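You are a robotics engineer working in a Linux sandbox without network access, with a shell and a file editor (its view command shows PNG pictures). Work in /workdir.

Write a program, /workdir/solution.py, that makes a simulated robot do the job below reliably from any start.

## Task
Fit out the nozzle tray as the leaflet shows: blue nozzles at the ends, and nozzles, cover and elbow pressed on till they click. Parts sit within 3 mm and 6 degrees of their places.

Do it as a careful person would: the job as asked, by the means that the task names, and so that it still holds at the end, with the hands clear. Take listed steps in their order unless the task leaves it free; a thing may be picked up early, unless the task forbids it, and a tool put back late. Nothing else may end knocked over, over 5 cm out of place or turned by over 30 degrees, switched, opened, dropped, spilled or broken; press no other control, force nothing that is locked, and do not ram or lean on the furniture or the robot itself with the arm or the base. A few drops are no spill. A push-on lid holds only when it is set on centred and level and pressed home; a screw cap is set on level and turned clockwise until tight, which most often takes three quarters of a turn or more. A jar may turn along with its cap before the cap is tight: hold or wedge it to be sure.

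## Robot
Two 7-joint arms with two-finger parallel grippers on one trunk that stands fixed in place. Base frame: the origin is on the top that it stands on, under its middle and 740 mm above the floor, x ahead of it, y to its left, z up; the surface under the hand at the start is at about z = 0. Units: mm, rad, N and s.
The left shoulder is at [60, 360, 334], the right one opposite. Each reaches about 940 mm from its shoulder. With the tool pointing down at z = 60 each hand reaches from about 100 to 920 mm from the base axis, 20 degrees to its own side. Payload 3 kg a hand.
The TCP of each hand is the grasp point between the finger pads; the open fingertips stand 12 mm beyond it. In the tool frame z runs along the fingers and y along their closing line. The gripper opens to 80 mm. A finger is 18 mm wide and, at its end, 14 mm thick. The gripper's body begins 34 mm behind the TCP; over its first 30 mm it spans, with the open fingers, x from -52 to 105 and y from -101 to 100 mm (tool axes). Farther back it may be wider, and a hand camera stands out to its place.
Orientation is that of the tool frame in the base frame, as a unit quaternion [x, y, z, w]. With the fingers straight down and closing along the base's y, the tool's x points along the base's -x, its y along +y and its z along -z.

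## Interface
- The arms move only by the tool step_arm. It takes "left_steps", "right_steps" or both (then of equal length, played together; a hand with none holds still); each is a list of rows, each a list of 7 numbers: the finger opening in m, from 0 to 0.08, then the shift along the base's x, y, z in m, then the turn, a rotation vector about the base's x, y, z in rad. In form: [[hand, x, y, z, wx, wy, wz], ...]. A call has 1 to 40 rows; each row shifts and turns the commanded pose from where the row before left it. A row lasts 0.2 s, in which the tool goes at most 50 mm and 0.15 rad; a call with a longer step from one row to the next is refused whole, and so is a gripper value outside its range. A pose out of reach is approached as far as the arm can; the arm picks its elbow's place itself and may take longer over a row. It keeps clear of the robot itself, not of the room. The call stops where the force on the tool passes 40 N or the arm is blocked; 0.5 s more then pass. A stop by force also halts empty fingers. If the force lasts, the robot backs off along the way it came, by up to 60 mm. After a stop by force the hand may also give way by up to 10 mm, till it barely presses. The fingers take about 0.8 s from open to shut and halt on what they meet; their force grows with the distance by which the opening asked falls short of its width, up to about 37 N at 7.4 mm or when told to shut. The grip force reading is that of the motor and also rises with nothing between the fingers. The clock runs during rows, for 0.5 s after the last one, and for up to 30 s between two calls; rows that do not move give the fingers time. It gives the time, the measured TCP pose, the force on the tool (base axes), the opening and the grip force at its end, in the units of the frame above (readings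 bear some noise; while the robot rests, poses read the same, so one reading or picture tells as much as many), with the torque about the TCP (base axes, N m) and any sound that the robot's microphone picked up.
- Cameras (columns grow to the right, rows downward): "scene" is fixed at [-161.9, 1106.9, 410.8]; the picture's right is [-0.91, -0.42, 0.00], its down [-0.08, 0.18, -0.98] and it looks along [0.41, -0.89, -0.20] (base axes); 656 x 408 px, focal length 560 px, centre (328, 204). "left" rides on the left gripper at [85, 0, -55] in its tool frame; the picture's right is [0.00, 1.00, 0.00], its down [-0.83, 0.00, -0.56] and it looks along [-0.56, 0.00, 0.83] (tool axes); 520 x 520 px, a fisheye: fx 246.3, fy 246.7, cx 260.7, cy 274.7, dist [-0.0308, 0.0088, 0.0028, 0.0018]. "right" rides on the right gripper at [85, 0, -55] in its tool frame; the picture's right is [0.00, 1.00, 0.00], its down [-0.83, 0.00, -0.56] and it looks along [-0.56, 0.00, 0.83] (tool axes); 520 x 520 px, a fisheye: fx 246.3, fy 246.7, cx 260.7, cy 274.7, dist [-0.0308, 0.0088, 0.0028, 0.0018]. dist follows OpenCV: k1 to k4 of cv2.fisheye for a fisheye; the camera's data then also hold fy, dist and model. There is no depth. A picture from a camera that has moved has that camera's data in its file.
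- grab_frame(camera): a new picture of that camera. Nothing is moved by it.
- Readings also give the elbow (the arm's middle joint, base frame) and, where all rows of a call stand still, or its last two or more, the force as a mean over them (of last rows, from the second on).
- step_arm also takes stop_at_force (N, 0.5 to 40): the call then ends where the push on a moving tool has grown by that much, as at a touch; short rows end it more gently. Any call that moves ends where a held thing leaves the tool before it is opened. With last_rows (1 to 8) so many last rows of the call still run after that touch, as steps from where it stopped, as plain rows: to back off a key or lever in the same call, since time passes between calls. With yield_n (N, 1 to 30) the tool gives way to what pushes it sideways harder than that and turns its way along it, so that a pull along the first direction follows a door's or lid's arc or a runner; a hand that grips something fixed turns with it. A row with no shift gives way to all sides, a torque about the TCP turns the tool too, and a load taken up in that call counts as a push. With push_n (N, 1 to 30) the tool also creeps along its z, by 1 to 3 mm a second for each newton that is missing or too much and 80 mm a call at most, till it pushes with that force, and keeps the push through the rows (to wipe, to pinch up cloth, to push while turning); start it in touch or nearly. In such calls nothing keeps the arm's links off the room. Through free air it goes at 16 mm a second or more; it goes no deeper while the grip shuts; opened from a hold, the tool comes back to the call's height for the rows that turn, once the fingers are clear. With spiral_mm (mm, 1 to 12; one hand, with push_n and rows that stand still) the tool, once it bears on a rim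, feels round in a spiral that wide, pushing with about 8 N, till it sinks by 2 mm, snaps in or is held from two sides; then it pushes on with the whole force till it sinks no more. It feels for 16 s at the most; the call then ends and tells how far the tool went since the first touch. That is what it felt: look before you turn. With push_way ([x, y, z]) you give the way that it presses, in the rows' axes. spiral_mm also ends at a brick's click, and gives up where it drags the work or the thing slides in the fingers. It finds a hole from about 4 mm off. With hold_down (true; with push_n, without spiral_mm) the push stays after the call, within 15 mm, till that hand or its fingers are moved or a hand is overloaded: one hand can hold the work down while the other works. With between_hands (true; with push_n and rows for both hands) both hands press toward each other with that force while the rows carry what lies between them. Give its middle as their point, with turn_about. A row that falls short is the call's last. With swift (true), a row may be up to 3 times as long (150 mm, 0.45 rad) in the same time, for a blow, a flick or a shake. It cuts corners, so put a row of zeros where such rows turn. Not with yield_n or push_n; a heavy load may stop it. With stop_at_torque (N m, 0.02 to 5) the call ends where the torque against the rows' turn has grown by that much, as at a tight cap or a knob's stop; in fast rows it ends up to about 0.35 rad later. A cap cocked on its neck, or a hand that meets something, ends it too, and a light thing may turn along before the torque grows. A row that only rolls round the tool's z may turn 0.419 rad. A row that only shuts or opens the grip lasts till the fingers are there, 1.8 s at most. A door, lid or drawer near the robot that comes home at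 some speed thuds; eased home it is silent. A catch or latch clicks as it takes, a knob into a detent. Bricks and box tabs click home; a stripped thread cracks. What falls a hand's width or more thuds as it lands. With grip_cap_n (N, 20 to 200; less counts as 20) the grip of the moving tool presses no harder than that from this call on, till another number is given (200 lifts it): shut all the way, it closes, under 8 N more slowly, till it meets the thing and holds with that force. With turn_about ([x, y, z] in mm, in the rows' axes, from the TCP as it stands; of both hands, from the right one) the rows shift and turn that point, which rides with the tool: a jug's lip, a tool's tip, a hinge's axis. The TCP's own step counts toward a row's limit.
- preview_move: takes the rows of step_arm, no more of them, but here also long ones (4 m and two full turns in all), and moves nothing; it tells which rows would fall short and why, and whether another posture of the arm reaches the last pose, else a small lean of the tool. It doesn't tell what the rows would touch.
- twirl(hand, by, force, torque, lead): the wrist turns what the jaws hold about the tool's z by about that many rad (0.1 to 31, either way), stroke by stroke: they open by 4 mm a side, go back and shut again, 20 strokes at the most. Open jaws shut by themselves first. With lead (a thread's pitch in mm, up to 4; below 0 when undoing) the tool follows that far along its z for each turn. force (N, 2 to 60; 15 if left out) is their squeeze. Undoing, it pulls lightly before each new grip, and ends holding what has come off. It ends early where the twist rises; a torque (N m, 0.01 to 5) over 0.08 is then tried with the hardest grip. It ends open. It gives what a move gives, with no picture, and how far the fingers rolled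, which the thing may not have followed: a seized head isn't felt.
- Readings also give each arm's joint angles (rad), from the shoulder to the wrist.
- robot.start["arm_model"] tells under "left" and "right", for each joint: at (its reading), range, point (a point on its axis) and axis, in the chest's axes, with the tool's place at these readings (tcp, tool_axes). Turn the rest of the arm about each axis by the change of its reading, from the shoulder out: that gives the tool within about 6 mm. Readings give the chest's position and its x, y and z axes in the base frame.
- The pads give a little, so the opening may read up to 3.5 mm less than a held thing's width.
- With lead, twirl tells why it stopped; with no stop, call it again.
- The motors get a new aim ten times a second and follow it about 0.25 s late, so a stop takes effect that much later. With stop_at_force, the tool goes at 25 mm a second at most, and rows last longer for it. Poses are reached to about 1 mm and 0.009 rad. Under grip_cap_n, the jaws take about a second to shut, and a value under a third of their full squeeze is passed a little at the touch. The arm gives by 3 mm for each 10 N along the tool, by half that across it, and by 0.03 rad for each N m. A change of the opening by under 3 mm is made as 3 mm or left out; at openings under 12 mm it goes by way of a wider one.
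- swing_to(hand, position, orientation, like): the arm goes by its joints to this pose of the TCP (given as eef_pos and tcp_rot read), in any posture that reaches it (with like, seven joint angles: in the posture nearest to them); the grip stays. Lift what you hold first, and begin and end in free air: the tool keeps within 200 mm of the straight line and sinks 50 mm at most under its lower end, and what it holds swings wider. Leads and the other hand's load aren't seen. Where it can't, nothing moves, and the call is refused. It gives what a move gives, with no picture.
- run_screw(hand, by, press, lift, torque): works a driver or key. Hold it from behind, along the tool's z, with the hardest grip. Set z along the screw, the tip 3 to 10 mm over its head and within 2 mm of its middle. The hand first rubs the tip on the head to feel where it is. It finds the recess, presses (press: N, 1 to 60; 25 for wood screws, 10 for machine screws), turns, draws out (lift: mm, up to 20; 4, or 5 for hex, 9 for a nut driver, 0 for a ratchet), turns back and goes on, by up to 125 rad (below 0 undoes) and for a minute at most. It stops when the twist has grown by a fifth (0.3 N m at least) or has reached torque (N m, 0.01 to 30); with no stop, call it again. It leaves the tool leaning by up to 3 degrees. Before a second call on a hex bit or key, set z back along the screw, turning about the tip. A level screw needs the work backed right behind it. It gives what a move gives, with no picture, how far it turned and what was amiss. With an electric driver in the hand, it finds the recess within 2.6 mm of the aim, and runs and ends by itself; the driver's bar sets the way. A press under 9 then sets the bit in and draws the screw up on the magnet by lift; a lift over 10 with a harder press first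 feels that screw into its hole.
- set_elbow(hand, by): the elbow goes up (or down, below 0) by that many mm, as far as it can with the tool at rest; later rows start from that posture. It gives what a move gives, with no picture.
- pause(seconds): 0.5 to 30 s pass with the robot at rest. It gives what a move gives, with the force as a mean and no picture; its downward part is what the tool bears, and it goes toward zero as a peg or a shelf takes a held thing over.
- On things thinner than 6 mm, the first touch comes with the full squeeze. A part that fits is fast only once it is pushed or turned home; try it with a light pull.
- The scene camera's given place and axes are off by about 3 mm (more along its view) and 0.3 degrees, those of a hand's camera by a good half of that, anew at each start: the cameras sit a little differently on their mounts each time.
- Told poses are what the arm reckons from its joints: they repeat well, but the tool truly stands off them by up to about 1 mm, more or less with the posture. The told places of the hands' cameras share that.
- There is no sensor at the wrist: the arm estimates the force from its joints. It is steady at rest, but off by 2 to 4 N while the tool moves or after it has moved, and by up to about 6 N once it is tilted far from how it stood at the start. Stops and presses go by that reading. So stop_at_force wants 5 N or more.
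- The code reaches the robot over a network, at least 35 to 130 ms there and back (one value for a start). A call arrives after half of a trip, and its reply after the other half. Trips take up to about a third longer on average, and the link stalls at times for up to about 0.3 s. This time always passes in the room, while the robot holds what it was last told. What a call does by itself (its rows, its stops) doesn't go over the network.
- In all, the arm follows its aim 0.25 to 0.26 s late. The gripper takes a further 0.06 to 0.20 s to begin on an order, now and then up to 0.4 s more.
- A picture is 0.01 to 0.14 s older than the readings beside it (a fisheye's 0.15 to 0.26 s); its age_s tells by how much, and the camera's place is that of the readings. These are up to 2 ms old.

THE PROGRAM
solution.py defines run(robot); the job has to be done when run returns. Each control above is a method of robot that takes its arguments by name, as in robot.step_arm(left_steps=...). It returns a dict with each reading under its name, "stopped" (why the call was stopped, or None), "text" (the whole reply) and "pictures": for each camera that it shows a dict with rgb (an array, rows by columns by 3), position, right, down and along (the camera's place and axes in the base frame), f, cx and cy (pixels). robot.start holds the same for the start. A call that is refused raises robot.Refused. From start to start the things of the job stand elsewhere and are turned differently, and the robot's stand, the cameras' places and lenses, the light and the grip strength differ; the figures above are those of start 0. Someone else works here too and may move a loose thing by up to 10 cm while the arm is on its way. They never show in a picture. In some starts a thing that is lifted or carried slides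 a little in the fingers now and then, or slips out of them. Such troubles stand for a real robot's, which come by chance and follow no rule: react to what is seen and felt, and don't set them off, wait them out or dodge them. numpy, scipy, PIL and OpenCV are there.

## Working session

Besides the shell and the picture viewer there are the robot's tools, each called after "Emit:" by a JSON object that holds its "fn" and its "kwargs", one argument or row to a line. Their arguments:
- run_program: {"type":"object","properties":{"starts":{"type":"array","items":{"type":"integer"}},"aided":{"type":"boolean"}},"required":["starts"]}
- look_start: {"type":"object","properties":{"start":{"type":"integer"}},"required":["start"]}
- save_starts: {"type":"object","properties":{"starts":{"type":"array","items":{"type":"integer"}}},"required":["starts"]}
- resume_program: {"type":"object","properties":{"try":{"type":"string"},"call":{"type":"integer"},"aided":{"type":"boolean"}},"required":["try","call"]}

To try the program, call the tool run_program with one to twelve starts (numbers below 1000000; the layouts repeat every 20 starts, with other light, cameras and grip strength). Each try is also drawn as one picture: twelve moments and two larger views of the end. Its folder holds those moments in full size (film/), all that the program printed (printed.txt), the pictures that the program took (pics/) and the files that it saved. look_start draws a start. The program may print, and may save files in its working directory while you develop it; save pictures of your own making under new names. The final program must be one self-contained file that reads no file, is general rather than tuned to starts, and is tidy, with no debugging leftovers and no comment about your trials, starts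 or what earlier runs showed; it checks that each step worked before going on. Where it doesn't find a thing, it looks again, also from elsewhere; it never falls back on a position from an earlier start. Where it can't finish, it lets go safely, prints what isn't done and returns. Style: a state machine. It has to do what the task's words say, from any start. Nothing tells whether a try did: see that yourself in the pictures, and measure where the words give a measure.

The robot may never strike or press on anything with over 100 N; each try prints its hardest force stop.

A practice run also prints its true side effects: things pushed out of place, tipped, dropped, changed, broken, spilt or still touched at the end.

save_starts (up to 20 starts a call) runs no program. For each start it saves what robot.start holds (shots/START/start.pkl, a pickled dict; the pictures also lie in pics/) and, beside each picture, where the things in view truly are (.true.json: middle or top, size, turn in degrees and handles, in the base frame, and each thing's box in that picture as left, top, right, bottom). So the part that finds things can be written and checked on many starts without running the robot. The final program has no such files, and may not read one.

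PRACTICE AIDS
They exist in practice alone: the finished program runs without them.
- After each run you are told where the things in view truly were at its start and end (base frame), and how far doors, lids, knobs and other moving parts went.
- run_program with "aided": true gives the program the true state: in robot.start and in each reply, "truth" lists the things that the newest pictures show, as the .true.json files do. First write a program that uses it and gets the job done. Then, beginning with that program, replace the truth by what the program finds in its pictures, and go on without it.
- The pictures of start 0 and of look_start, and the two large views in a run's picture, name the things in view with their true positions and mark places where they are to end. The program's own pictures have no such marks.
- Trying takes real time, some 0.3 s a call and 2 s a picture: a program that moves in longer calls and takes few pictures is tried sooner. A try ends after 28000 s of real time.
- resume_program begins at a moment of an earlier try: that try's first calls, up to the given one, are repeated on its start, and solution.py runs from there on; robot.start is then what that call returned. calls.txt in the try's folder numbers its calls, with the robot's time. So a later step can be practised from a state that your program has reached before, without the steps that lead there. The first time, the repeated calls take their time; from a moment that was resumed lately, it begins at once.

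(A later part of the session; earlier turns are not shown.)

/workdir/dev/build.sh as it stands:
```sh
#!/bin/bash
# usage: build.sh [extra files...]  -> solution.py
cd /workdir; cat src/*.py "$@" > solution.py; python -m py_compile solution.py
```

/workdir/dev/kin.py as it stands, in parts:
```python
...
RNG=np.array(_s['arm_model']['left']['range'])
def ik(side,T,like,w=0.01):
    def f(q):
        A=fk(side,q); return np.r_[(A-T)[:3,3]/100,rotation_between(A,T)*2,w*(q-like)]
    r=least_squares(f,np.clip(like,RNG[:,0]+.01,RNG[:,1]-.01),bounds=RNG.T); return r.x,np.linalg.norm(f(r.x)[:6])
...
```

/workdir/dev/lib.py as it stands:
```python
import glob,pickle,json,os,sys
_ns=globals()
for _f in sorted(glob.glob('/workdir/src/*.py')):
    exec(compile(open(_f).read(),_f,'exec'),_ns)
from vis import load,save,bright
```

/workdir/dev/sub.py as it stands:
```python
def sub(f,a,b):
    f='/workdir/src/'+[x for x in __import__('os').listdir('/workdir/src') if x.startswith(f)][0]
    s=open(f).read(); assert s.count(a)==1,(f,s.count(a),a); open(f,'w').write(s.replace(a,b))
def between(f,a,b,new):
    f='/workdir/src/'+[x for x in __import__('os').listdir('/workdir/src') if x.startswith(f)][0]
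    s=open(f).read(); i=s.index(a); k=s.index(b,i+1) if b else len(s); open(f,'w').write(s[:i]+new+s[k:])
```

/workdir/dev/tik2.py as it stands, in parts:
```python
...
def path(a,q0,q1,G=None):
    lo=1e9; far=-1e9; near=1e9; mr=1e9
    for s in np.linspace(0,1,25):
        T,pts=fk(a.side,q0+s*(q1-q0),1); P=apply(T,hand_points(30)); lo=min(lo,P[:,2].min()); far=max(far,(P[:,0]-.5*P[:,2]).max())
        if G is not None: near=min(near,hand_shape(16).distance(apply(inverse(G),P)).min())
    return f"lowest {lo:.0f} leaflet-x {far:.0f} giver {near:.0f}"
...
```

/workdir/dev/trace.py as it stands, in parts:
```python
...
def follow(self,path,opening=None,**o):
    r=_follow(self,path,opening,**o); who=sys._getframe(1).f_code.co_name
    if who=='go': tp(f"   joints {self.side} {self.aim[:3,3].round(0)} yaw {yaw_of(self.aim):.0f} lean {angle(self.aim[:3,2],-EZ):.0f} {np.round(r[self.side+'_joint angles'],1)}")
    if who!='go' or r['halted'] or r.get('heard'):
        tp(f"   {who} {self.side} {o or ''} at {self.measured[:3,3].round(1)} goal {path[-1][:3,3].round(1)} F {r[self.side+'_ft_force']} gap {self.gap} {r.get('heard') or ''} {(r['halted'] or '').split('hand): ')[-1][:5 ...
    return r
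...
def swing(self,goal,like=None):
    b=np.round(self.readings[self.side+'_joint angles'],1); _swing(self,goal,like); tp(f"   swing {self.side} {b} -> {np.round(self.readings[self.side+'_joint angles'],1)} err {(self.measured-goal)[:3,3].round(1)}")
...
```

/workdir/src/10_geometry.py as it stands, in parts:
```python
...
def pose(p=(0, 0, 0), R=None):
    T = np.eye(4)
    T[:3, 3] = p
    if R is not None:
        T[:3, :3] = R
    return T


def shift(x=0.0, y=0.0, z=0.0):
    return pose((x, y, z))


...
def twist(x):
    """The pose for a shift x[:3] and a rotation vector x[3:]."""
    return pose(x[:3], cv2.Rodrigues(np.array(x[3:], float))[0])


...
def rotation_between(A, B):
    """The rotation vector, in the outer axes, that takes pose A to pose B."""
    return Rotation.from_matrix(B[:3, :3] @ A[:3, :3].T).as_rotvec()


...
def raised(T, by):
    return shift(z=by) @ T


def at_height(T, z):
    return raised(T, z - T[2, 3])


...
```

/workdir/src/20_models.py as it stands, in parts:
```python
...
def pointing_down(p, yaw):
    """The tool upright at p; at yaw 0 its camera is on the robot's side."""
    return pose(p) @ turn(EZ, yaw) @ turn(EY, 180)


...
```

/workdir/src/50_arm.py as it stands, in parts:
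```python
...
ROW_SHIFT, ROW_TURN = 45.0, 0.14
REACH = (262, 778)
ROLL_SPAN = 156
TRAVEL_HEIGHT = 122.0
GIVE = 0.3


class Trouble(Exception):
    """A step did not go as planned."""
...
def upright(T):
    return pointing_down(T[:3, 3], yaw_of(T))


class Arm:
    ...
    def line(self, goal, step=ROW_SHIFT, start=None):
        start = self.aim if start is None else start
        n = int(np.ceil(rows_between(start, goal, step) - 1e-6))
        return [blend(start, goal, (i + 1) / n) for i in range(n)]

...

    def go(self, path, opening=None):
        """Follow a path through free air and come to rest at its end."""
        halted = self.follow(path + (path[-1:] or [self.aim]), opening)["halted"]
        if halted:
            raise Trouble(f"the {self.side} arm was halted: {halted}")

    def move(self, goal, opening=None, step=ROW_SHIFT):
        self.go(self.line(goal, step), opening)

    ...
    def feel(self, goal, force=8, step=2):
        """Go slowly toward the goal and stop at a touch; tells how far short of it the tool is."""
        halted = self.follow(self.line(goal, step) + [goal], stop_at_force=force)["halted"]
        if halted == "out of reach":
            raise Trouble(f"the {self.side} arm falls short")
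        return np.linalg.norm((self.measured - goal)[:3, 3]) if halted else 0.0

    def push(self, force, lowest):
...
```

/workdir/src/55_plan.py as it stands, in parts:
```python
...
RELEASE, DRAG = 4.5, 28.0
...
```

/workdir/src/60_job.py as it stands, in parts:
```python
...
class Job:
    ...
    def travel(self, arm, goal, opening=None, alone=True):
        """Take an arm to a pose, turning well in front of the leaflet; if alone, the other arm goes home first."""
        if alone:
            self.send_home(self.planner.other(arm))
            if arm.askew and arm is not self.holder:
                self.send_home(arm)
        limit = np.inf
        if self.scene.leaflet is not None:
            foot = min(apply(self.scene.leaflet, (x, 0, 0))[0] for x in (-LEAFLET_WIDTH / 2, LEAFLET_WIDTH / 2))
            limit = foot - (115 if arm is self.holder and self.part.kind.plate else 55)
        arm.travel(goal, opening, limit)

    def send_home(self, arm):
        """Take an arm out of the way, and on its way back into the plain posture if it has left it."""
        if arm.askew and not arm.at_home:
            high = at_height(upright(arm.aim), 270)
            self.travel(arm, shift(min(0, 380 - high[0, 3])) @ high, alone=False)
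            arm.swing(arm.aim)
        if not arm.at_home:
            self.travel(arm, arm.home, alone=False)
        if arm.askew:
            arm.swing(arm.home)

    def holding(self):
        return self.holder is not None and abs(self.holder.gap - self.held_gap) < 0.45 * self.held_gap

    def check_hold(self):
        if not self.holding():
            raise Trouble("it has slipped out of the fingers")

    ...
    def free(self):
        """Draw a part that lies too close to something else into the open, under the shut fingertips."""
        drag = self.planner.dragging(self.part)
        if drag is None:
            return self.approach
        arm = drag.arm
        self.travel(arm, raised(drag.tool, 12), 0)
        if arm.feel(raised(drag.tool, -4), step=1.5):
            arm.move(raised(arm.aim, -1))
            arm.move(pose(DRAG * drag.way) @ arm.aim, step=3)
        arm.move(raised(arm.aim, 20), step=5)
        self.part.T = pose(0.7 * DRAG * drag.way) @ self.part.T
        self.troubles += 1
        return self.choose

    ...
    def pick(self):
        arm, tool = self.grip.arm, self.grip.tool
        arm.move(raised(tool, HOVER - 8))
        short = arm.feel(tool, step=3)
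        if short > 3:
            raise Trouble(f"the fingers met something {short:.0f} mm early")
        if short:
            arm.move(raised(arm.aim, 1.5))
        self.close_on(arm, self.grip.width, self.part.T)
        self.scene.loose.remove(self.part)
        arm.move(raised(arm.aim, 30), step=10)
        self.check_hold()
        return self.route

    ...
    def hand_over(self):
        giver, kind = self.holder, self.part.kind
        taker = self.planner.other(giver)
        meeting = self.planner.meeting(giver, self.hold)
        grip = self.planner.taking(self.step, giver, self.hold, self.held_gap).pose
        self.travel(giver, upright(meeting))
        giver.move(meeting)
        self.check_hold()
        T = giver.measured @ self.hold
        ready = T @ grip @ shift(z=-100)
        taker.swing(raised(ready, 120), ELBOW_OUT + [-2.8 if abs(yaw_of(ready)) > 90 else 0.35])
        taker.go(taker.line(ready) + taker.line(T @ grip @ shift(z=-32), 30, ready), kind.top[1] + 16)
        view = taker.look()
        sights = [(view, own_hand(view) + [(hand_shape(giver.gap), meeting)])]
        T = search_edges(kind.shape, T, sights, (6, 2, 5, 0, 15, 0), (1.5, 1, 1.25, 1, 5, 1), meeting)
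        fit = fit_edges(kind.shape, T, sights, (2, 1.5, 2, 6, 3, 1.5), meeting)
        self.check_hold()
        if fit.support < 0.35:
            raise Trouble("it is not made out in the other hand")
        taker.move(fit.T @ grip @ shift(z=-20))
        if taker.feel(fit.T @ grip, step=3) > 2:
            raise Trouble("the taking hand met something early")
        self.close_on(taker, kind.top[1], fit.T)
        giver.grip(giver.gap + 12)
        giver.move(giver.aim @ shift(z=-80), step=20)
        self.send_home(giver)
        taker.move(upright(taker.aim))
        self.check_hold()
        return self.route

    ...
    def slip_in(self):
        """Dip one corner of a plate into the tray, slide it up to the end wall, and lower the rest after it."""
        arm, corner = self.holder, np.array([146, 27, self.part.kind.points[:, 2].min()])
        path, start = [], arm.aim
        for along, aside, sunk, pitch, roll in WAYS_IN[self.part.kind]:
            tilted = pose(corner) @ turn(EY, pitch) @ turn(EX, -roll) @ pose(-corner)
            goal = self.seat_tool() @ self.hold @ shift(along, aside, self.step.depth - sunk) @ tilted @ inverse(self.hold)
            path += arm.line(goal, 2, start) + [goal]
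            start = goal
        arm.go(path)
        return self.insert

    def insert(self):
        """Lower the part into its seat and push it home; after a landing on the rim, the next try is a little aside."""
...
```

```bash
cd /workdir && ls runs/030_start28; cat runs/030_start28/printed.txt | head -50; cat dev/e1.py; tail -30 runs/030_start28/calls.txt | cut -c1-200; cat dev/kin.py dev/wrist.py | head -120
```

```text
calls.txt
film
film.png
pics
printed.txt
solution.py
trace.txt
views.pkl
['time_s: 235.1', 'right_eef_pos: [250.1, -145.8, 70.8]', 'right_joint angles: [-0.929, 0.068, 1.602, 3.033, -0.527, 0.127, 0.675]', 'right_elbow: [136.9, -326.3, 649.1]', "right joints allow a turn about the tool's z of: [1.396, 0.0]"]
['time_s: 238.3', 'right_eef_pos: [250.1, -145.9, 70.8]', 'right_joint angles: [-0.929, 0.068, 1.602, 3.033, -0.527, 0.129, 0.675]', 'right_elbow: [136.9, -326.3, 649.1]', "right joints allow a turn about the tool's z of: [1.396, 0.0]"]

def tru(r, *names, near=None):
    out=[]
    for n in names:
        ts=[t for t in r.get('truth') or [] if n in t['name']]
        if ts:
            t=min(ts,key=lambda t:np.linalg.norm(np.array(t['centre'])-near)); out.append(f"{n[:5]} {[int(c) for c in t['centre']]} t{t['tilt']} y{t['yaw']:.0f}")
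    return ' '.join(out)
def experiment(j):
    f0=Arm.follow
    def f(self,path,*a,**k):
        r=f0(self,path,*a,**k); print([l for l in r['text'].splitlines() if not l.startswith(('left_','chest','right_tcp','right_ft','right_fi','right_gr'))]); return r
    Arm.follow=f
    arm=j.holder; tool=j.seat_tool(); arm.move(raised(tool,16)); arm.feel(raised(tool,-1),step=1.5)
94 181.0 s grab_frame
95 184.2 s step_arm
96 186.2 s swing_to
97 190.6 s step_arm
98 195.4 s step_arm
99 195.4 s grab_frame
100 196.5 s step_arm
101 199.7 s step_arm
102 201.0 s step_arm
103 202.4 s step_arm
104 205.2 s step_arm
105 207.2 s step_arm
106 211.2 s swing_to
107 213.2 s step_arm
108 213.3 s grab_frame
109 214.4 s step_arm
110 216.6 s step_arm
111 217.7 s step_arm
112 218.7 s step_arm
113 220.3 s step_arm
114 222.3 s step_arm
115 224.1 s swing_to
116 227.7 s step_arm
117 229.7 s step_arm
118 231.7 s step_arm
119 231.8 s grab_frame
120 234.1 s step_arm
121 234.1 s grab_frame
122 235.1 s step_arm
123 238.3 s step_arm
from lib import *
import pickle
from scipy.optimize import least_squares
_s=pickle.load(open('/workdir/shots/23/start.pkl','rb'))
def fk(side,q,all=False):
    m=_s['arm_model'][side]; T=np.eye(4); pts=[]
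    for a,p,ax,qq in zip(m['at'],m['point'],m['axis'],q):
        p=np.array(p)+(0,0,334); pts.append(apply(T,p)); T=T@pose(p)@turn(ax,np.degrees(qq-a))@pose(-p)
    T=T@pose(np.array(m['tcp'])+(0,0,334),np.array(m['tool_axes']).T)
    return (T,np.array(pts)) if all else T
RNG=np.array(_s['arm_model']['left']['range'])
def ik(side,T,like,w=0.01):
    def f(q):
        A=fk(side,q); return np.r_[(A-T)[:3,3]/100,rotation_between(A,T)*2,w*(q-like)]
    r=least_squares(f,np.clip(like,RNG[:,0]+.01,RNG[:,1]-.01),bounds=RNG.T); return r.x,np.linalg.norm(f(r.x)[:6])
def margin(q): return np.minimum(q-RNG[:,0],RNG[:,1]-q).min()
def cond(side,q):
    A=fk(side,q); J=np.array([np.r_[(fk(side,q+1e-4*e)-A)[:3,3]/300,rotation_between(A,fk(side,q+1e-4*e))]/1e-4 for e in np.eye(7)]).T
    return np.linalg.svd(J)[1][-1]
if __name__=='__main__':
  rng=np.random.default_rng(0)
  for x,y,z,v,gl in ((390,-50,125,0,45),(390,-60,140,25,40),(390,-120,140,55,30)):
    G=pointing_down((x,y,z),90+v)@turn(EY,-gl); part=G@pose((-12,0,0))@turn(EY,-90)@turn(EZ,90)
    for g in WHITE_NOZZLE.top_grips():
        t=part@g; print((x,y,z,v,gl),'yaw',round(yaw_of(t))); sols=[]
        for k in range(25):
            q,e=ik('left',t,rng.uniform(RNG[:,0],RNG[:,1])*(.6,.6,.6,1,.8,.6,1),0.02)
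            if e<.01 and abs(q[0])<2.3: sols.append((round(min(margin(q),.5)+cond('left',q),2),round(margin(q),2),round(cond('left',q),2),q.round(1).tolist(),fk('left',q,1)[1][3].round().tolist()))
        for s in sorted(sols)[::-1][:3]: print('   ',*s)
from lib import *
UPPER_ARM, FOREARM, FOREARM_KINK, WRIST_OFFSET, HAND_LENGTH = 326.6, 392.8, 0.211, 88.0, 207.0
if 1:
    def wrist(self, T):
        """The wrist's bend, and its roll from the middle of its range, at a pose reached with the elbow up."""
        flange = apply(T, (0, 0, -HAND_LENGTH)) - self.shoulder
        forearm = unit(flange * (1, 1, 0))
        for _ in range(4):
            outward = unit(forearm - (forearm @ T[:3, 2]) * T[:3, 2])
            joint = flange - WRIST_OFFSET * outward
            d = np.linalg.norm(joint)
            dip = np.arccos(min(1, (d * d + FOREARM ** 2 - UPPER_ARM ** 2) / (2 * d * FOREARM))) + FOREARM_KINK
            forearm = unit(unit(joint * (1, 1, 0)) + np.tan(np.clip(np.arcsin(joint[2] / d) - dip, -1.5, 1.5)) * EZ)
        return angle(forearm, T[:3, 2]), wrap(heading(-outward @ T[:3, :3]) + 45 * self.sign)

Arm.wrist=wrist
```

```bash
cd /workdir && cat runs/029_start28/trace.txt | cut -c1-200 | tail -90
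```

```text
   feel right {'stop_at_force': 8} at [ 248.5 -148.9   97.3] goal [ 248.6 -148.8   55.1] F [0.6, 0.7, 0.1] gap 14.6   
   push right  at [ 248.3 -149.    95.5] goal [ 248.6 -148.8   53.1] F [1.1, -0.6, 1.4] gap 14.6   
   push right  at [ 248.5 -148.7   93.4] goal [ 248.6 -148.8   51.1] F [0.6, -1.3, -0.2] gap 14.6   
   push right  at [ 248.6 -149.    91.3] goal [ 248.6 -148.8   49.1] F [2.8, 0.6, 1.9] gap 14.6   
   push right  at [ 248.6 -148.8   89.6] goal [ 248.6 -148.8   47.1] F [0.9, 1.7, 0.7] gap 14.6   
   push right  at [ 248.6 -149.1   87.4] goal [ 248.6 -148.8   45.1] F [2.9, -0.6, 1.7] gap 14.6   
   push right  at [ 248.5 -148.9   85.4] goal [ 248.6 -148.8   43.1] F [3.5, 1.1, 2.5] gap 14.6   
   push right  at [ 248.4 -149.    83.8] goal [ 248.6 -148.8   41.1] F [1.8, -0.1, 1.9] gap 14.6   
   push right  at [ 248.4 -148.8   81.1] goal [ 248.6 -148.8   39.1] F [2.6, -0.4, 0.3] gap 14.6   
   push right  at [ 248.5 -148.6   79.5] goal [ 248.6 -148.8   37.1] F [0.1, 0.7, 1.5] gap 14.6   
   push right  at [ 248.3 -148.7   77.5] goal [ 248.6 -148.8   35.1] F [1.0, 1.3, 3.2] gap 14.6   
   push right  at [ 248.7 -148.6   75.8] goal [ 248.6 -148.8   33.1] F [-0.6, -2.1, 3.5] gap 14.6   
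   push right  at [ 248.7 -149.    73.3] goal [ 248.6 -148.8   31.1] F [2.0, -0.3, 2.2] gap 14.6   
   push right  at [ 248.8 -148.9   73.4] goal [ 248.6 -148.8   31.1] F [2.1, -0.3, 2.2] gap 14.6   
   !! Trouble it has landed 17 mm above its seat
== recover [white nozzle] t=295.6 call=176
   joints right [ 249. -149.   61.] yaw 30 lean 0 [-1.4  0.3  2.   3.  -0.9  0.4  0.9]
== route [white nozzle] t=297.0 call=177
== present [white nozzle] t=297.0 call=177
   joints right [ 280. -130.  122.] yaw 30 lean 0 [-1.5  0.6  2.1  2.9 -0.8  0.7  0.8]
   view 30 right present tool [ 280.3 -130.5  164.2] aimerr [ 0.3 -0.2 42.2]
   fit find_in_hand drip sup 0.84 at [ 281.6 -129.9  142.1] d [ 0.1 -0.1  0.1] ERR [ 0.6 -0.9 -0.9] tilt 0.1/1 yaw 30.4/-39.0
   fit find_in_hand drip sup 0.84 at [ 281.7 -129.9  142.1] d [ 0.1 -0.1  0.1] ERR [ 0.7 -0.9 -0.9] tilt 0.3/1 yaw 30.5/-39.0
   hold [-1.6 -0.1 22.1] change [-0.  -0.1 -0.1] [ 0.1 -0.   0.2]
   fit find_base liner sup 0.86 at [ 251.4 -111.3   34. ] d [0.6 0.1 0. ] ERR [ 1.4 -1.3  0. ] tilt 0.1/0 yaw -89.7/90.0
   joints right [ 250. -148.   76.] yaw 31 lean 1 [-1.5  0.5  2.   3.  -0.9  0.5  0.9]
   view 31 right present tool [ 250.3 -148.   118.4] aimerr [-0.1 -0.  42.3]
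   fit find_in_hand drip sup 0.91 at [ 251.5 -147.4   96.2] d [-0.1  0.  -0.1] ERR [ 0.5 -1.4 -0.8] tilt 0.1/1 yaw 30.6/-39.0
   fit find_in_hand drip sup 0.90 at [ 251.1 -147.6   96.6] d [-0.5 -0.2  0.3] ERR [ 0.1 -1.6 -0.4] tilt 0.2/1 yaw 30.6/-39.0
   hold [-1.5 -0.1 22.1] change [0.1 0.1 0.1] [-0.1  0.1 -0.1]
   fit find_base liner sup 0.91 at [ 250.8 -111.4   34. ] d [ 0.4 -0.  -0. ] ERR [ 0.8 -1.4 -0. ] tilt 0.0/0 yaw -89.6/90.0
== insert [white nozzle] t=301.1 call=181
   joints right [ 251. -147.   72.] yaw 30 lean 0 [-1.5  0.4  2.   3.  -0.9  0.5  0.9]
   feel right {'stop_at_force': 8} at [ 251.1 -147.1   97.4] goal [ 251.1 -147.2   55.1] F [1.8, 0.0, 2.1] gap 14.6   
   push right  at [ 251.  -146.9   95.6] goal [ 251.1 -147.2   53.1] F [1.4, 1.3, 0.5] gap 14.6   
   push right  at [ 251.1 -147.1   93.6] goal [ 251.1 -147.2   51.1] F [1.7, -1.1, 1.3] gap 14.6   
   push right  at [ 251.1 -147.2   91.5] goal [ 251.1 -147.2   49.1] F [0.7, 2.1, -0.2] gap 14.6   
   push right  at [ 251.2 -147.2   89.8] goal [ 251.1 -147.2   47.1] F [0.5, 0.0, 1.5] gap 14.6   
   push right  at [ 251.  -147.2   87.7] goal [ 251.1 -147.2   45.1] F [1.1, 0.4, 2.7] gap 14.6   
   push right  at [ 251.1 -147.4   85.3] goal [ 251.1 -147.2   43.1] F [0.6, -0.5, 0.3] gap 14.6   
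   push right  at [ 250.9 -147.2   83.8] goal [ 251.1 -147.2   41.1] F [1.0, 0.0, 1.2] gap 14.6   
   push right  at [ 251.1 -147.2   81.7] goal [ 251.1 -147.2   39.1] F [0.6, -0.7, -0.4] gap 14.6   
   push right  at [ 251.2 -147.5   79.6] goal [ 251.1 -147.2   37.1] F [2.3, -0.6, 0.2] gap 14.6   
   push right  at [ 251.  -147.4   77.4] goal [ 251.1 -147.2   35.1] F [0.0, -0.4, 1.1] gap 14.6   
   push right  at [ 251.3 -147.5   75.4] goal [ 251.1 -147.2   33.1] F [1.7, 0.5, 1.2] gap 14.6   
   push right  at [ 250.9 -147.3   74. ] goal [ 251.1 -147.2   31.1] F [1.0, -0.4, 1.6] gap 14.6   
   push right  at [ 251.  -147.3   74. ] goal [ 251.1 -147.2   31.1] F [1.0, -0.4, 1.6] gap 14.6   
   !! Trouble it has landed 18 mm above its seat
== recover [white nozzle] t=318.2 call=196
   joints right [ 251. -147.   61.] yaw 30 lean 0 [-1.4  0.3  2.   3.  -0.9  0.4  0.9]
== route [white nozzle] t=319.6 call=197
== present [white nozzle] t=319.6 call=197
   joints right [ 280. -130.  122.] yaw 30 lean 0 [-1.5  0.6  2.1  2.9 -0.8  0.7  0.8]
   view 32 right present tool [ 280.1 -129.9  164. ] aimerr [ 0.1  0.3 42. ]
   fit find_in_hand drip sup 0.84 at [ 281.3 -129.3  141.9] d [ 0.  -0.   0.1] ERR [ 0.3 -1.3 -1.1] tilt 0.0/1 yaw 30.5/-39.0
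   fit find_in_hand drip sup 0.84 at [ 281.2 -129.4  142.1] d [-0.  -0.1  0.2] ERR [ 0.2 -1.4 -0.9] tilt 0.3/1 yaw 30.5/-39.0
   hold [-1.6 -0.1 22.1] change [-0.  -0.  -0.1] [ 0.  -0.   0.1]
   fit find_base liner sup 0.84 at [ 251.3 -111.4   33.2] d [ 0.5 -0.  -0.8] ERR [ 1.3 -1.4 -0.8] tilt 0.0/0 yaw -89.4/90.0
   joints right [ 250. -148.   75.] yaw 31 lean 1 [-1.5  0.4  2.   3.  -0.9  0.5  0.9]
   view 33 right present tool [ 250.3 -147.5  118. ] aimerr [-0.1  0.5 42.7]
   fit find_in_hand drip sup 0.85 at [ 251.5 -146.9   95.9] d [-0.1  0.  -0. ] ERR [ 0.5 -0.9 -1.1] tilt 0.1/1 yaw 30.6/-39.0
   fit find_in_hand drip sup 0.84 at [ 251.2 -147.    96.2] d [-0.4 -0.2  0.2] ERR [ 0.2 -1.  -0.8] tilt 0.2/1 yaw 30.6/-39.0
   hold [-1.5 -0.1 22.1] change [0. 0. 0.] [-0.1  0.1 -0.1]
   fit find_base liner sup 0.95 at [ 250.6 -111.3   33.6] d [ 0.3  0.1 -0.4] ERR [ 0.6 -1.3 -0.4] tilt 0.0/0 yaw -89.6/90.0
== insert [white nozzle] t=323.7 call=201
   joints right [ 249. -147.   72.] yaw 30 lean 0 [-1.5  0.4  2.   3.  -0.9  0.5  0.9]
   feel right {'stop_at_force': 8} at [ 248.8 -146.6   97.9] goal [ 248.9 -146.6   54.7] F [2.0, -1.6, 0.4] gap 14.6   
   push right  at [ 249.  -146.9   95.8] goal [ 248.9 -146.6   52.7] F [1.0, 0.4, 2.9] gap 14.6   
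   push right  at [ 248.9 -146.8   93.5] goal [ 248.9 -146.6   50.7] F [-1.0, 3.1, 1.8] gap 14.6   
   push right  at [ 248.6 -146.7   91.9] goal [ 248.9 -146.6   48.7] F [1.3, 1.7, 1.6] gap 14.6   
   push right  at [ 248.7 -146.7   89.8] goal [ 248.9 -146.6   46.7] F [0.2, 0.9, 2.1] gap 14.6   
   push right  at [ 248.7 -146.8   87.6] goal [ 248.9 -146.6   44.7] F [3.3, 0.4, 2.1] gap 14.6   
   push right  at [ 248.9 -146.9   85.6] goal [ 248.9 -146.6   42.7] F [0.7, 1.3, 1.4] gap 14.6   
   push right  at [ 248.5 -146.7   84. ] goal [ 248.9 -146.6   40.7] F [-0.5, 0.6, 0.3] gap 14.6   
   push right  at [ 249.  -146.9   81.6] goal [ 248.9 -146.6   38.7] F [0.6, 0.4, 0.4] gap 14.6   
   push right  at [ 248.8 -146.9   79.7] goal [ 248.9 -146.6   36.7] F [2.1, -1.4, 0.9] gap 14.6   
   push right  at [ 248.8 -146.7   77.9] goal [ 248.9 -146.6   34.7] F [1.6, -1.4, 1.6] gap 14.6   
   push right  at [ 249.  -147.1   75.9] goal [ 248.9 -146.6   32.7] F [2.2, -1.7, 1.1] gap 14.6   
   push right  at [ 248.6 -146.3   73.6] goal [ 248.9 -146.6   30.7] F [1.2, -0.9, 0.5] gap 14.6   
   push right  at [ 248.7 -146.3   73.7] goal [ 248.9 -146.6   30.7] F [1.2, -0.9, 0.4] gap 14.6   
   !! Trouble it has landed 18 mm above its seat
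== finish [white nozzle] t=340.7 call=216
== lay_down [white nozzle] t=340.7 call=216
   joints right [439.  28.  61.] yaw 90 lean 0 [-0.2  0.7  1.   2.2 -0.9  0.8 -0.2]
   feel right {'stop_at_force': 8} at [438.4  28.1  87.5] goal [438.9  27.9  45.1] F [0.6, -0.2, 0.3] gap 14.6   
   grip right  at [438.4  28.   87.5] goal [438.9  27.9  45.1] F [0.5, -0.3, 0.4] gap 19.6   
   joints right [439.  28.  75.] yaw 90 lean 0 [-0.3  0.7  1.1  2.2 -0.9  0.8 -0.2]
   joints right [ 330. -600.  300.] yaw 0 lean 0 [-2.6  1.2  2.2  2.5 -0.9  1.6  0.1]
   swing right [-2.6  1.2  2.2  2.5 -0.9  1.6  0.1] -> [-0.7 -0.6 -0.   2.7 -0.   1.  -0.7] err [-0.5 -0.1  0. ]
END 359.8 ['white nozzle', 'white nozzle', 'blue nozzle', 'blue nozzle', 'cone', 'cover', 'elbow']
```

```bash
cd /workdir && grep -n "view \|!!\|^==\|feel\|swing\|push" runs/029_start23/trace.txt | cut -c1-210 | sed -n '150,260p'
```

```text
315:   push left  at [ 252.7 -190.6   53.8] goal [ 252.7 -189.6   50.6] F [2.3, -2.7, 6.5] gap 14.8   
318:== press [white nozzle] t=379.6 call=196
320:   feel left {'stop_at_force': 8} at [ 252.6 -190.5   64.6] goal [ 252.  -190.    60.5] F [2.3, -0.7, 1.0] gap 0.0  the force on the tool changed by as much as was as 
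321:   push left  at [ 252.6 -190.6   64.5] goal [ 252.  -190.    62.6] F [1.9, 0.6, 5.5] gap 0.0   
322:   push left  at [ 252.5 -190.9   64.5] goal [ 252.  -190.    60.6] F [1.6, 2.2, 10.3] gap 0.0   
323:   push left  at [ 252.4 -191.    64.4] goal [ 252.  -190.    58.6] F [0.9, 2.0, 14.5] gap 0.0   
324:   push left  at [ 252.4 -190.7   64.4] goal [ 252.  -190.    61.8] F [1.4, -0.5, 7.6] gap 0.0   
326:== check [white nozzle] t=388.8 call=203
328:   view 34 left check tool [ 251.9 -189.9   99.9] aimerr [-0.1  0.1 -0.1]
330:== choose [blue nozzle] t=389.8 call=205
332:== inspect [blue nozzle] t=389.8 call=205
334:   swing left [-2.6  1.2  2.1  2.6 -1.   1.5  0.1] -> [-0.7 -0.6 -0.   2.7 -0.   1.  -0.7] err [ 0.2 -0.4  0.2]
336:   view 35 right inspect tool [324.2 213.6 103.2] aimerr [-0.6 -0.8 -1.8]
338:== approach [blue nozzle] t=409.8 call=209
340:   view 36 right approach tool [340.7 157.2  85. ] aimerr [-0.4 -0.3 -1.5]
342:== pick [blue nozzle] t=412.8 call=211
344:   feel right {'stop_at_force': 8} at [340.5 157.4  43.6] goal [340.6 157.6  44.3] F [0.5, -1.5, 1.2] gap 27.7   
347:== route [blue nozzle] t=419.7 call=215
348:== present [blue nozzle] t=419.7 call=215
350:   view 37 right present tool [252.3  48.5 121.2] aimerr [ 0.1 -0.8 -0.8]
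356:   view 38 right present tool [252.   14.2  71.4] aimerr [-0.2 -0.7 -1.4]
361:== insert [blue nozzle] t=424.6 call=219
363:   feel right {'stop_at_force': 8} at [251.2  14.1  58. ] goal [252.1  15.3  51.4] F [-0.1, 0.2, 0.4] gap 14.7  the force on the tool changed by as much as was as 
364:   push right  at [251.3  14.3  57.9] goal [252.1  15.3  56. ] F [-2.8, -0.1, 4.5] gap 14.7   
365:   push right  at [251.3  14.3  57.9] goal [252.1  15.3  54. ] F [-3.8, -1.7, 10.0] gap 14.7   
366:   push right  at [251.3  14.5  57. ] goal [252.1  15.3  52. ] F [-4.5, -3.1, 14.3] gap 14.7   
367:   push right  at [251.3  14.8  56.5] goal [252.1  15.3  50. ] F [-5.2, -4.0, 18.3] gap 14.7   
368:   push right  at [251.7  15.3  56.2] goal [252.1  15.3  48. ] F [-5.9, -4.5, 21.3] gap 14.7   
369:   push right  at [251.5  15.3  52.6] goal [252.1  15.3  46. ] F [-4.1, -1.7, 18.0] gap 14.7 snap  
370:   push right  at [251.5  15.3  52.5] goal [252.1  15.3  50.2] F [-2.3, 1.5, 7.2] gap 14.7   
373:== press [blue nozzle] t=438.6 call=230
375:   feel right {'stop_at_force': 8} at [251.8  15.   64.4] goal [252.2  15.1  60.5] F [0.3, -0.8, 1.2] gap 0.0  the force on the tool changed by as much as was as 
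376:   push right  at [251.9  15.   64.4] goal [252.2  15.1  62.4] F [-0.1, -2.3, 6.6] gap 0.0   
377:   push right  at [252.   15.2  64.3] goal [252.2  15.1  60.4] F [-0.9, -3.8, 12.2] gap 0.0   
378:   push right  at [252.   15.2  64.3] goal [252.2  15.1  58.4] F [-0.9, -3.3, 16.8] gap 0.0   
379:   push right  at [252.   15.   64.3] goal [252.2  15.1  62.2] F [0.4, -0.3, 6.0] gap 0.0   
381:== check [blue nozzle] t=447.5 call=237
383:   view 39 right check tool [252.1  14.5 100.1] aimerr [-0.1 -0.6  0.1]
385:== choose [blue nozzle] t=448.5 call=239
387:== inspect [blue nozzle] t=448.5 call=239
390:   view 40 left inspect tool [340.3 -34.9 105.2] aimerr [-0.6  0.2  0.2]
392:== approach [blue nozzle] t=459.0 call=242
394:   view 41 left approach tool [339.9  22.7  86.7] aimerr [-0.4  0.1  0.5]
396:== pick [blue nozzle] t=462.4 call=244
398:   feel left {'stop_at_force': 8} at [340.9  23.5  45.4] goal [340.6  23.2  44. ] F [0.9, -1.1, -0.3] gap 28.4   
401:== route [blue nozzle] t=469.2 call=248
402:== present [blue nozzle] t=469.2 call=248
404:   view 42 left present tool [ 252.4 -267.5  122.6] aimerr [-0.3  0.5  0.6]
410:   view 43 left present tool [ 251.7 -233.6   76.3] aimerr [-0.9  0.7  1.1]
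415:== insert [blue nozzle] t=474.7 call=252
417:   feel left {'stop_at_force': 8} at [ 251.9 -234.3   59.5] goal [ 252.8 -233.8   54.4] F [1.3, -0.9, -0.8] gap 15.2  the force on the tool changed by as much as was as 
418:   push left  at [ 252.1 -234.6   59.4] goal [ 252.8 -233.8   57.5] F [1.0, 0.4, 4.0] gap 15.2   
419:   push left  at [ 252.1 -234.9   59.5] goal [ 252.8 -233.8   55.5] F [1.0, 1.0, 6.1] gap 15.1   
420:   push left  at [ 252.  -235.4   59.3] goal [ 252.8 -233.8   53.5] F [0.2, 0.7, 9.0] gap 15.1   
421:   push left  at [ 252.  -236.1   58.2] goal [ 252.8 -233.8   51.5] F [-0.3, 1.5, 11.8] gap 15.1   
422:   push left  at [ 252.1 -236.    56.4] goal [ 252.8 -233.8   49.5] F [-0.7, -0.1, 11.0] gap 15.1   
423:   push left  at [ 252.  -236.    54.7] goal [ 252.8 -233.8   47.5] F [-0.8, 0.5, 13.3] gap 15.1 snap  
424:   push left  at [ 251.9 -236.    54.7] goal [ 252.8 -233.8   50.3] F [0.5, -2.5, 6.6] gap 15.1   
427:== press [blue nozzle] t=489.5 call=263
429:   feel left {'stop_at_force': 8} at [ 252.3 -234.7   64.3] goal [ 252.7 -233.7   61.1] F [0.0, 0.6, -0.1] gap 0.0  the force on the tool changed by as much as was as 
430:   push left  at [ 252.4 -234.7   64.3] goal [ 252.7 -233.7   62.3] F [-0.4, 2.0, 3.9] gap 0.0   
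431:   push left  at [ 252.4 -234.8   64.2] goal [ 252.7 -233.7   60.3] F [-0.9, 4.2, 8.7] gap 0.0   
432:   push left  at [ 252.4 -234.8   64.2] goal [ 252.7 -233.7   58.3] F [-1.3, 6.5, 13.6] gap 0.0   
433:   push left  at [ 252.4 -234.9   64.1] goal [ 252.7 -233.7   56.3] F [-1.9, 8.6, 17.8] gap 0.0   
434:   push left  at [ 252.3 -234.8   64.2] goal [ 252.7 -233.7   60.5] F [-0.7, 4.6, 8.9] gap 0.0   
436:== check [blue nozzle] t=499.9 call=271
438:   view 44 left check tool [ 252.3 -233.8   99.7] aimerr [-0.4 -0.1 -0.3]
440:== choose [cone] t=500.9 call=273
442:== inspect [cone] t=500.9 call=273
445:   view 45 right inspect tool [ 373.7 -217.2  105.7] aimerr [-0.2 -0.9  0.7]
447:== approach [cone] t=510.5 call=276
449:   swing right [-0.4 -0.8  0.8  2.8  0.6  1.1 -0.8] -> [ 0.4 -0.6  0.   2.8  0.   0.9 -0.4] err [ 0.4 -0.2 -0.4]
452:   view 46 right approach tool [ 331.  -258.4   74.4] aimerr [-0.6 -0.7 -0.4]
454:   !! Trouble it is not under the hand
455:== recover [cone] t=522.7 call=281
458:== choose [cone] t=525.8 call=283
460:== inspect [cone] t=525.8 call=283
462:   view 47 right inspect tool [ 373.2 -215.4  104.9] aimerr [-0.6  0.2 -0.1]
463:   !! Trouble it is not where it was seen
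464:== recover [cone] t=528.4 call=285
467:== choose [cone] t=532.7 call=287
469:== inspect [cone] t=532.7 call=287
472:   view 48 left inspect tool [ 366.4 -259.3  105.1] aimerr [-0.1 -1.7  0.1]
474:== approach [cone] t=542.0 call=290
476:   view 49 left approach tool [ 381.5 -203.2   74.7] aimerr [-0.3 -1.4  0.1]
478:== pick [cone] t=545.9 call=292
480:   feel left {'stop_at_force': 8} at [ 381.4 -203.8   32.8] goal [ 381.5 -202.3   32.4] F [-1.2, -1.6, 0.1] gap 40.1   
483:== route [cone] t=553.0 call=296
484:== present [cone] t=553.0 call=296
486:   view 50 left present tool [220.6 -93.1 122.7] aimerr [ 0.2 -2.   0.7]
492:   view 51 left present tool [ 250.9 -112.    78.6] aimerr [ 0.6 -2.1  0. ]
497:== insert [cone] t=560.0 call=300
499:   feel left {'stop_at_force': 8} at [ 250.7 -112.3   71. ] goal [ 250.3 -109.7   53.5] F [0.7, -1.4, -0.3] gap 26.9  the force on the tool changed by as much as was as 
500:   !! Trouble it has landed 16 mm above its seat
501:== recover [cone] t=563.4 call=302
503:== route [cone] t=564.9 call=303
504:== present [cone] t=564.9 call=303
506:   view 52 left present tool [220.3 -94.2 121.4] aimerr [ 0.3 -1.9 -0.6]
512:   view 53 left present tool [ 251.  -112.1   77.7] aimerr [ 0.6 -2.  -0.7]
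517:== insert [cone] t=569.0 call=307
519:   feel left {'stop_at_force': 8} at [ 251.1 -110.9   69.3] goal [ 250.4 -109.6   53.5] F [0.6, -0.7, -0.8] gap 26.9  the force on the tool changed by as much as was as 
520:   !! Trouble it has landed 15 mm above its seat
521:== recover [cone] t=572.8 call=309
523:== route [cone] t=574.2 call=310
524:== present [cone] t=574.2 call=310
526:   view 54 left present tool [221.  -94.  121.7] aimerr [ 0.8 -2.1 -0.3]
532:   view 55 left present tool [ 250.  -111.6   78.2] aimerr [ 0.3 -2.   0.3]
537:== insert [cone] t=578.3 call=314
539:   feel left {'stop_at_force': 8} at [ 251.6 -112.3   69.9] goal [ 251.1 -110.    53. ] F [-0.3, -0.2, 0.0] gap 26.9  the force on the tool changed by as much as was as 
540:   !! Trouble it has landed 16 mm above its seat
541:== finish [cone] t=581.6 call=316
```

```bash
cd /workdir/dev && cat > /tmp/k.py <<'E'
import sys; sys.path.insert(0,'/workdir/dev')
from kin import *
print(RNG.round(2).tolist())
for z in (20,35,55,80,120,200):
    row=[]
    for r in (250,262,275,290,305,320,350):
        T=pointing_down(np.array([60,-360,z])+r*np.array([.66,.75,0]),30)
        q,e=ik('right',T,np.array([.8,-.3,0,2.7,0,.8,0]),0.002)
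        row.append(f"{r}:{q[3]:.2f}/{q[1]:.2f}/{q[5]:.2f}{'!' if e>.01 else ''}")
    print(z,*row)
E
python /tmp/k.py
```

```text
[[-2.86, 2.86], [-1.73, 1.73], [-2.86, 2.86], [0.1, 3.04], [-2.86, 2.86], [-0.58, 3.12], [-3.65, 2.08]]
20 250:3.04/0.30/-0.22 262:3.04/0.27/-0.18 275:3.03/0.26/-0.14 290:2.99/0.26/-0.11 305:2.95/0.27/-0.08 320:2.90/0.28/-0.05 350:2.82/0.31/0.01
35 250:3.04/0.21/-0.13 262:3.04/0.19/-0.10 275:3.04/0.18/-0.08 290:3.01/0.18/-0.05 305:2.96/0.20/-0.02 320:2.92/0.21/0.01 350:2.84/0.25/0.06
55 250:3.04/0.10/0.08 262:3.04/0.09/0.05 275:3.04/0.08/0.04 290:3.03/0.08/0.04 305:2.99/0.10/0.06 320:2.94/0.12/0.08 350:2.86/0.16/0.13
80 250:3.04/-0.67/0.68 262:3.04/-0.31/0.34 275:3.04/-0.18/0.23 290:3.04/-0.09/0.17 305:3.01/-0.03/0.16 320:2.96/-0.00/0.18 350:2.87/0.06/0.21
120 250:3.04/-1.53/1.55! 262:3.04/-0.97/0.99 275:3.04/-0.55/0.60 290:3.04/-0.34/0.42 305:3.02/-0.23/0.35 320:2.98/-0.19/0.35 350:2.89/-0.11/0.36
200 250:3.04/-1.45/1.49 262:3.04/-1.09/1.15 275:3.04/-0.82/0.90 290:3.03/-0.62/0.73 305:2.99/-0.55/0.70 320:2.94/-0.49/0.69 350:2.85/-0.38/0.67
```

```bash
cd /workdir/dev && cat tplan.py lib.py; cat ../lay.py | head -30
```

```text
from tfind import *
class FA(Arm):
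    def __init__(s,side):
        s.side=side; s.sign=1 if side=='left' else -1; s.shoulder=np.array([60.,s.sign*360,334]); s.unreached=[]
for s in map(int,sys.argv[1:]):
    f=f'/tmp/scene{s}.pkl'
    if not os.path.exists(f):
        log=getlog(s); plans=[Plan(e['view']) for e in log[2:6]]; sc=Scene(); sc.set_up([p.view for p in plans])
        for p in plans: sc.update(p)
        pickle.dump((sc.kit,sc.leaflet,[(t.kind.name,t.T,t.score) for t in sc.loose]),open(f,'wb'))
    sc=Scene(); sc.kit,sc.leaflet,L=pickle.load(open(f,'rb')); sc.tray=Thing(EMPTY_TRAY,sc.kit); K={k.name:k for k in PARTS}
    sc.loose=[Thing(K[n],T,None,x) for n,T,x in L if x>.6]; pl=Planner(sc,[FA('left'),FA('right')]); print('start',s)
    for st in STEPS:
        t0=time.time(); ch=[(pl.picking(st,t),t) for t in sc.loose if t.kind is st.kind]; g,t=min(ch,key=lambda x:x[0].cost); dt=time.time()-t0
        if g.arm is None: print('  NONE',st.kind.name); continue
        h=inverse(g.tool)@t.T; a,b=pl.fitting(st,g.arm,h),pl.taking(st,g.arm,h,g.width); room=sc.room(g.tool,g.opening); sc.loose.remove(t); x=''
        if min(a.cost,b.cost)>10: t0=time.time(); c=pl.laying(st.kind,g.arm,h,t.T); x=f'lay {c.cost:.1f} {c.pose[:3,3].round()} {time.time()-t0:.1f}s'
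        elif a.cost<b.cost: x=f'yaw {yaw_of(sc.seat(st)@a.pose@inverse(h)):.0f}'
        print(f"  {st.kind.name[:5]} {t.middle.round()} {g.arm.side[0]} c{g.cost:.1f} w{g.width} o{g.opening} yaw {yaw_of(g.tool):.0f} lean {angle(g.tool[:3,2],-EZ):.0f} room {room:.1f} fit {a.cost:.1f} take {b.cost:.1f} {dt:.1f}s {x}")
        sc.fitted.append(Thing(st.kind,sc.seat(st)))
import glob,pickle,json,os,sys
_ns=globals()
for _f in sorted(glob.glob('/workdir/src/*.py')):
    exec(compile(open(_f).read(),_f,'exec'),_ns)
from vis import load,save,bright
import json,glob,pickle
for s in range(20):
    T={}
    for c in ['scene','right','left']:
        for t in json.load(open(f'shots/{s}/pics/000_{c}.true.json'))['things']:
            T[(t['name'],tuple(t['centre']))]=t
    d=pickle.load(open(f'shots/{s}/start.pkl','rb'))
    print('--',s,d['left_eef_pos'],d['right_eef_pos'],d['pictures']['scene']['position'],d['chest position'])
    for k in sorted(T):
        t=T[k]; print('   ',t['name'],t['centre'],t['size'],t['yaw'],t['tilt'],t['foot_top_z'],{a:b for a,b in t.items() if a not in('name','centre','size','yaw','tilt','foot_top_z','box')})
```

```bash
cd /workdir/dev && cat > /tmp/ed.py <<'E'
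from sub import *
sub('50_','REACH = (262, 778)','REACH = (296, 778)')
sub('50_','GIVE = 0.3\n','GIVE = 0.3\nSCATTER = np.r_[0.8, 0.8, 0.8, 0.006, 0.006, 0.006]\n')
between('50_','    def go(self, path','    def move(self','''    def settle(self):
        """Bring the aim in line with the resting tool, but for the arm's scatter; tells how far apart they were."""
        miss = np.r_[(self.measured - self.aim)[:3, 3], rotation_between(self.aim, self.measured)]
        drift = twist(miss - 0.7 * np.clip(miss, -SCATTER, SCATTER))
        self.aim = pose(self.aim[:3, 3] + drift[:3, 3], drift[:3, :3] @ self.aim[:3, :3])
        return np.linalg.norm(miss[:3])

    def slide(self, path, opening=None):
        """Follow a path, maybe in light touch with something, and come to rest at its end."""
        halted = self.follow(path + (path[-1:] or [self.aim]), opening)["halted"]
        if halted:
            raise Trouble(f"the {self.side} arm was halted: {halted}")

    def go(self, path, opening=None):
        """Follow a path through free air and make sure that its end is reached."""
        goal = path[-1] if path else self.aim
        for _ in range(2):
            self.slide(path, opening)
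            if self.settle() < 2.5:
                return
            path = self.line(goal)
        self.unreached.append(goal)
        raise Trouble(f"the {self.side} arm falls short")

''')
sub('50_','''        if halted == "out of reach":
            raise Trouble(f"the {self.side} arm falls short")
        return np.linalg.norm((self.measured - goal)[:3, 3]) if halted else 0.0
''','''        short = np.linalg.norm((self.measured - goal)[:3, 3])
        if halted == "out of reach" or not halted and short > 5:
            self.aim = self.measured
            self.unreached.append(goal)
            raise Trouble(f"the {self.side} arm falls short")
        return short if halted else 0.0
''')
sub('60_','arm.move(pose(DRAG * drag.way) @ arm.aim, step=3)','arm.slide(arm.line(pose(DRAG * drag.way) @ arm.aim, 3))')
sub('60_','''            arm.move(raised(arm.aim, -1))
''','''            arm.slide([raised(arm.aim, -1)])
''')
sub('60_','''        arm.go(path)
        return self.insert''','''        arm.slide(path)
        return self.insert''')
sub('60_','''            arm.move(raised(arm.aim, 1.5))''','''            arm.slide([raised(arm.aim, 1.5)])''')
between('60_','    def send_home','    def holding','''    def straighten(self, arm):
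        """Take an arm up into the open, and there back into the plain posture."""
        high = at_height(upright(arm.aim), 270)
        self.travel(arm, shift(min(0, 380 - high[0, 3])) @ high, alone=False)
        arm.swing(arm.aim)

    def send_home(self, arm):
        if arm.askew and not arm.at_home:
            self.straighten(arm)
        if not arm.at_home:
            self.travel(arm, arm.home, alone=False)
        if arm.askew:
            arm.swing(arm.home)

''')
sub('60_','''        taker.move(upright(taker.aim))
        self.check_hold()''','''        taker.move(upright(taker.aim))
        self.straighten(taker)
        self.check_hold()''')
sub('60_','''            if arm.askew and arm is not self.holder:
                self.send_home(arm)
''','''            if arm.askew and arm is not self.holder:
                self.straighten(arm)
''')
E
python /tmp/ed.py; sed -i "s/if who=='go': tp/if who=='slide': tp/; s/if who!='go' or/if who!='slide' or/" trace.py; cd ..; dev/build.sh dev/trace.py; cd dev; time python tplan.py 0 1 2 3 4 5 6 7 8 9 10 11 12 13 14 15 16 17 18 19 > /tmp/plan.txt; grep -n "start\|NONE\|lay\|c[5-9]\.\|c1[0-9]" /tmp/plan.txt | cut -c1-150
```

```text
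Traceback (most recent call last):
  File "/tmp/ed.py", line 1, in <module>
    from sub import *
ModuleNotFoundError: No module named 'sub'
Traceback (most recent call last):
  File "/workdir/dev/tplan.py", line 8, in <module>
    log=getlog(s); plans=[Plan(e['view']) for e in log[2:6]]; sc=Scene(); sc.set_up([p.view for p in plans])
  File "/workdir/dev/sheet.py", line 9, in getlog
    f=sorted(glob.glob(f'/workdir/runs/*_start{s}/log.pkl'))[-1]; log=pickle.load(open(f,'rb')); M={}
      ~~~~~~~~~~~~~~~~~~~~~~~~~~~~~~~~~~~~~~~~~~~~~~~~~~~~~~^^^^
IndexError: list index out of range

real	0m0.422s
user	0m0.505s
sys	0m0.036s
```

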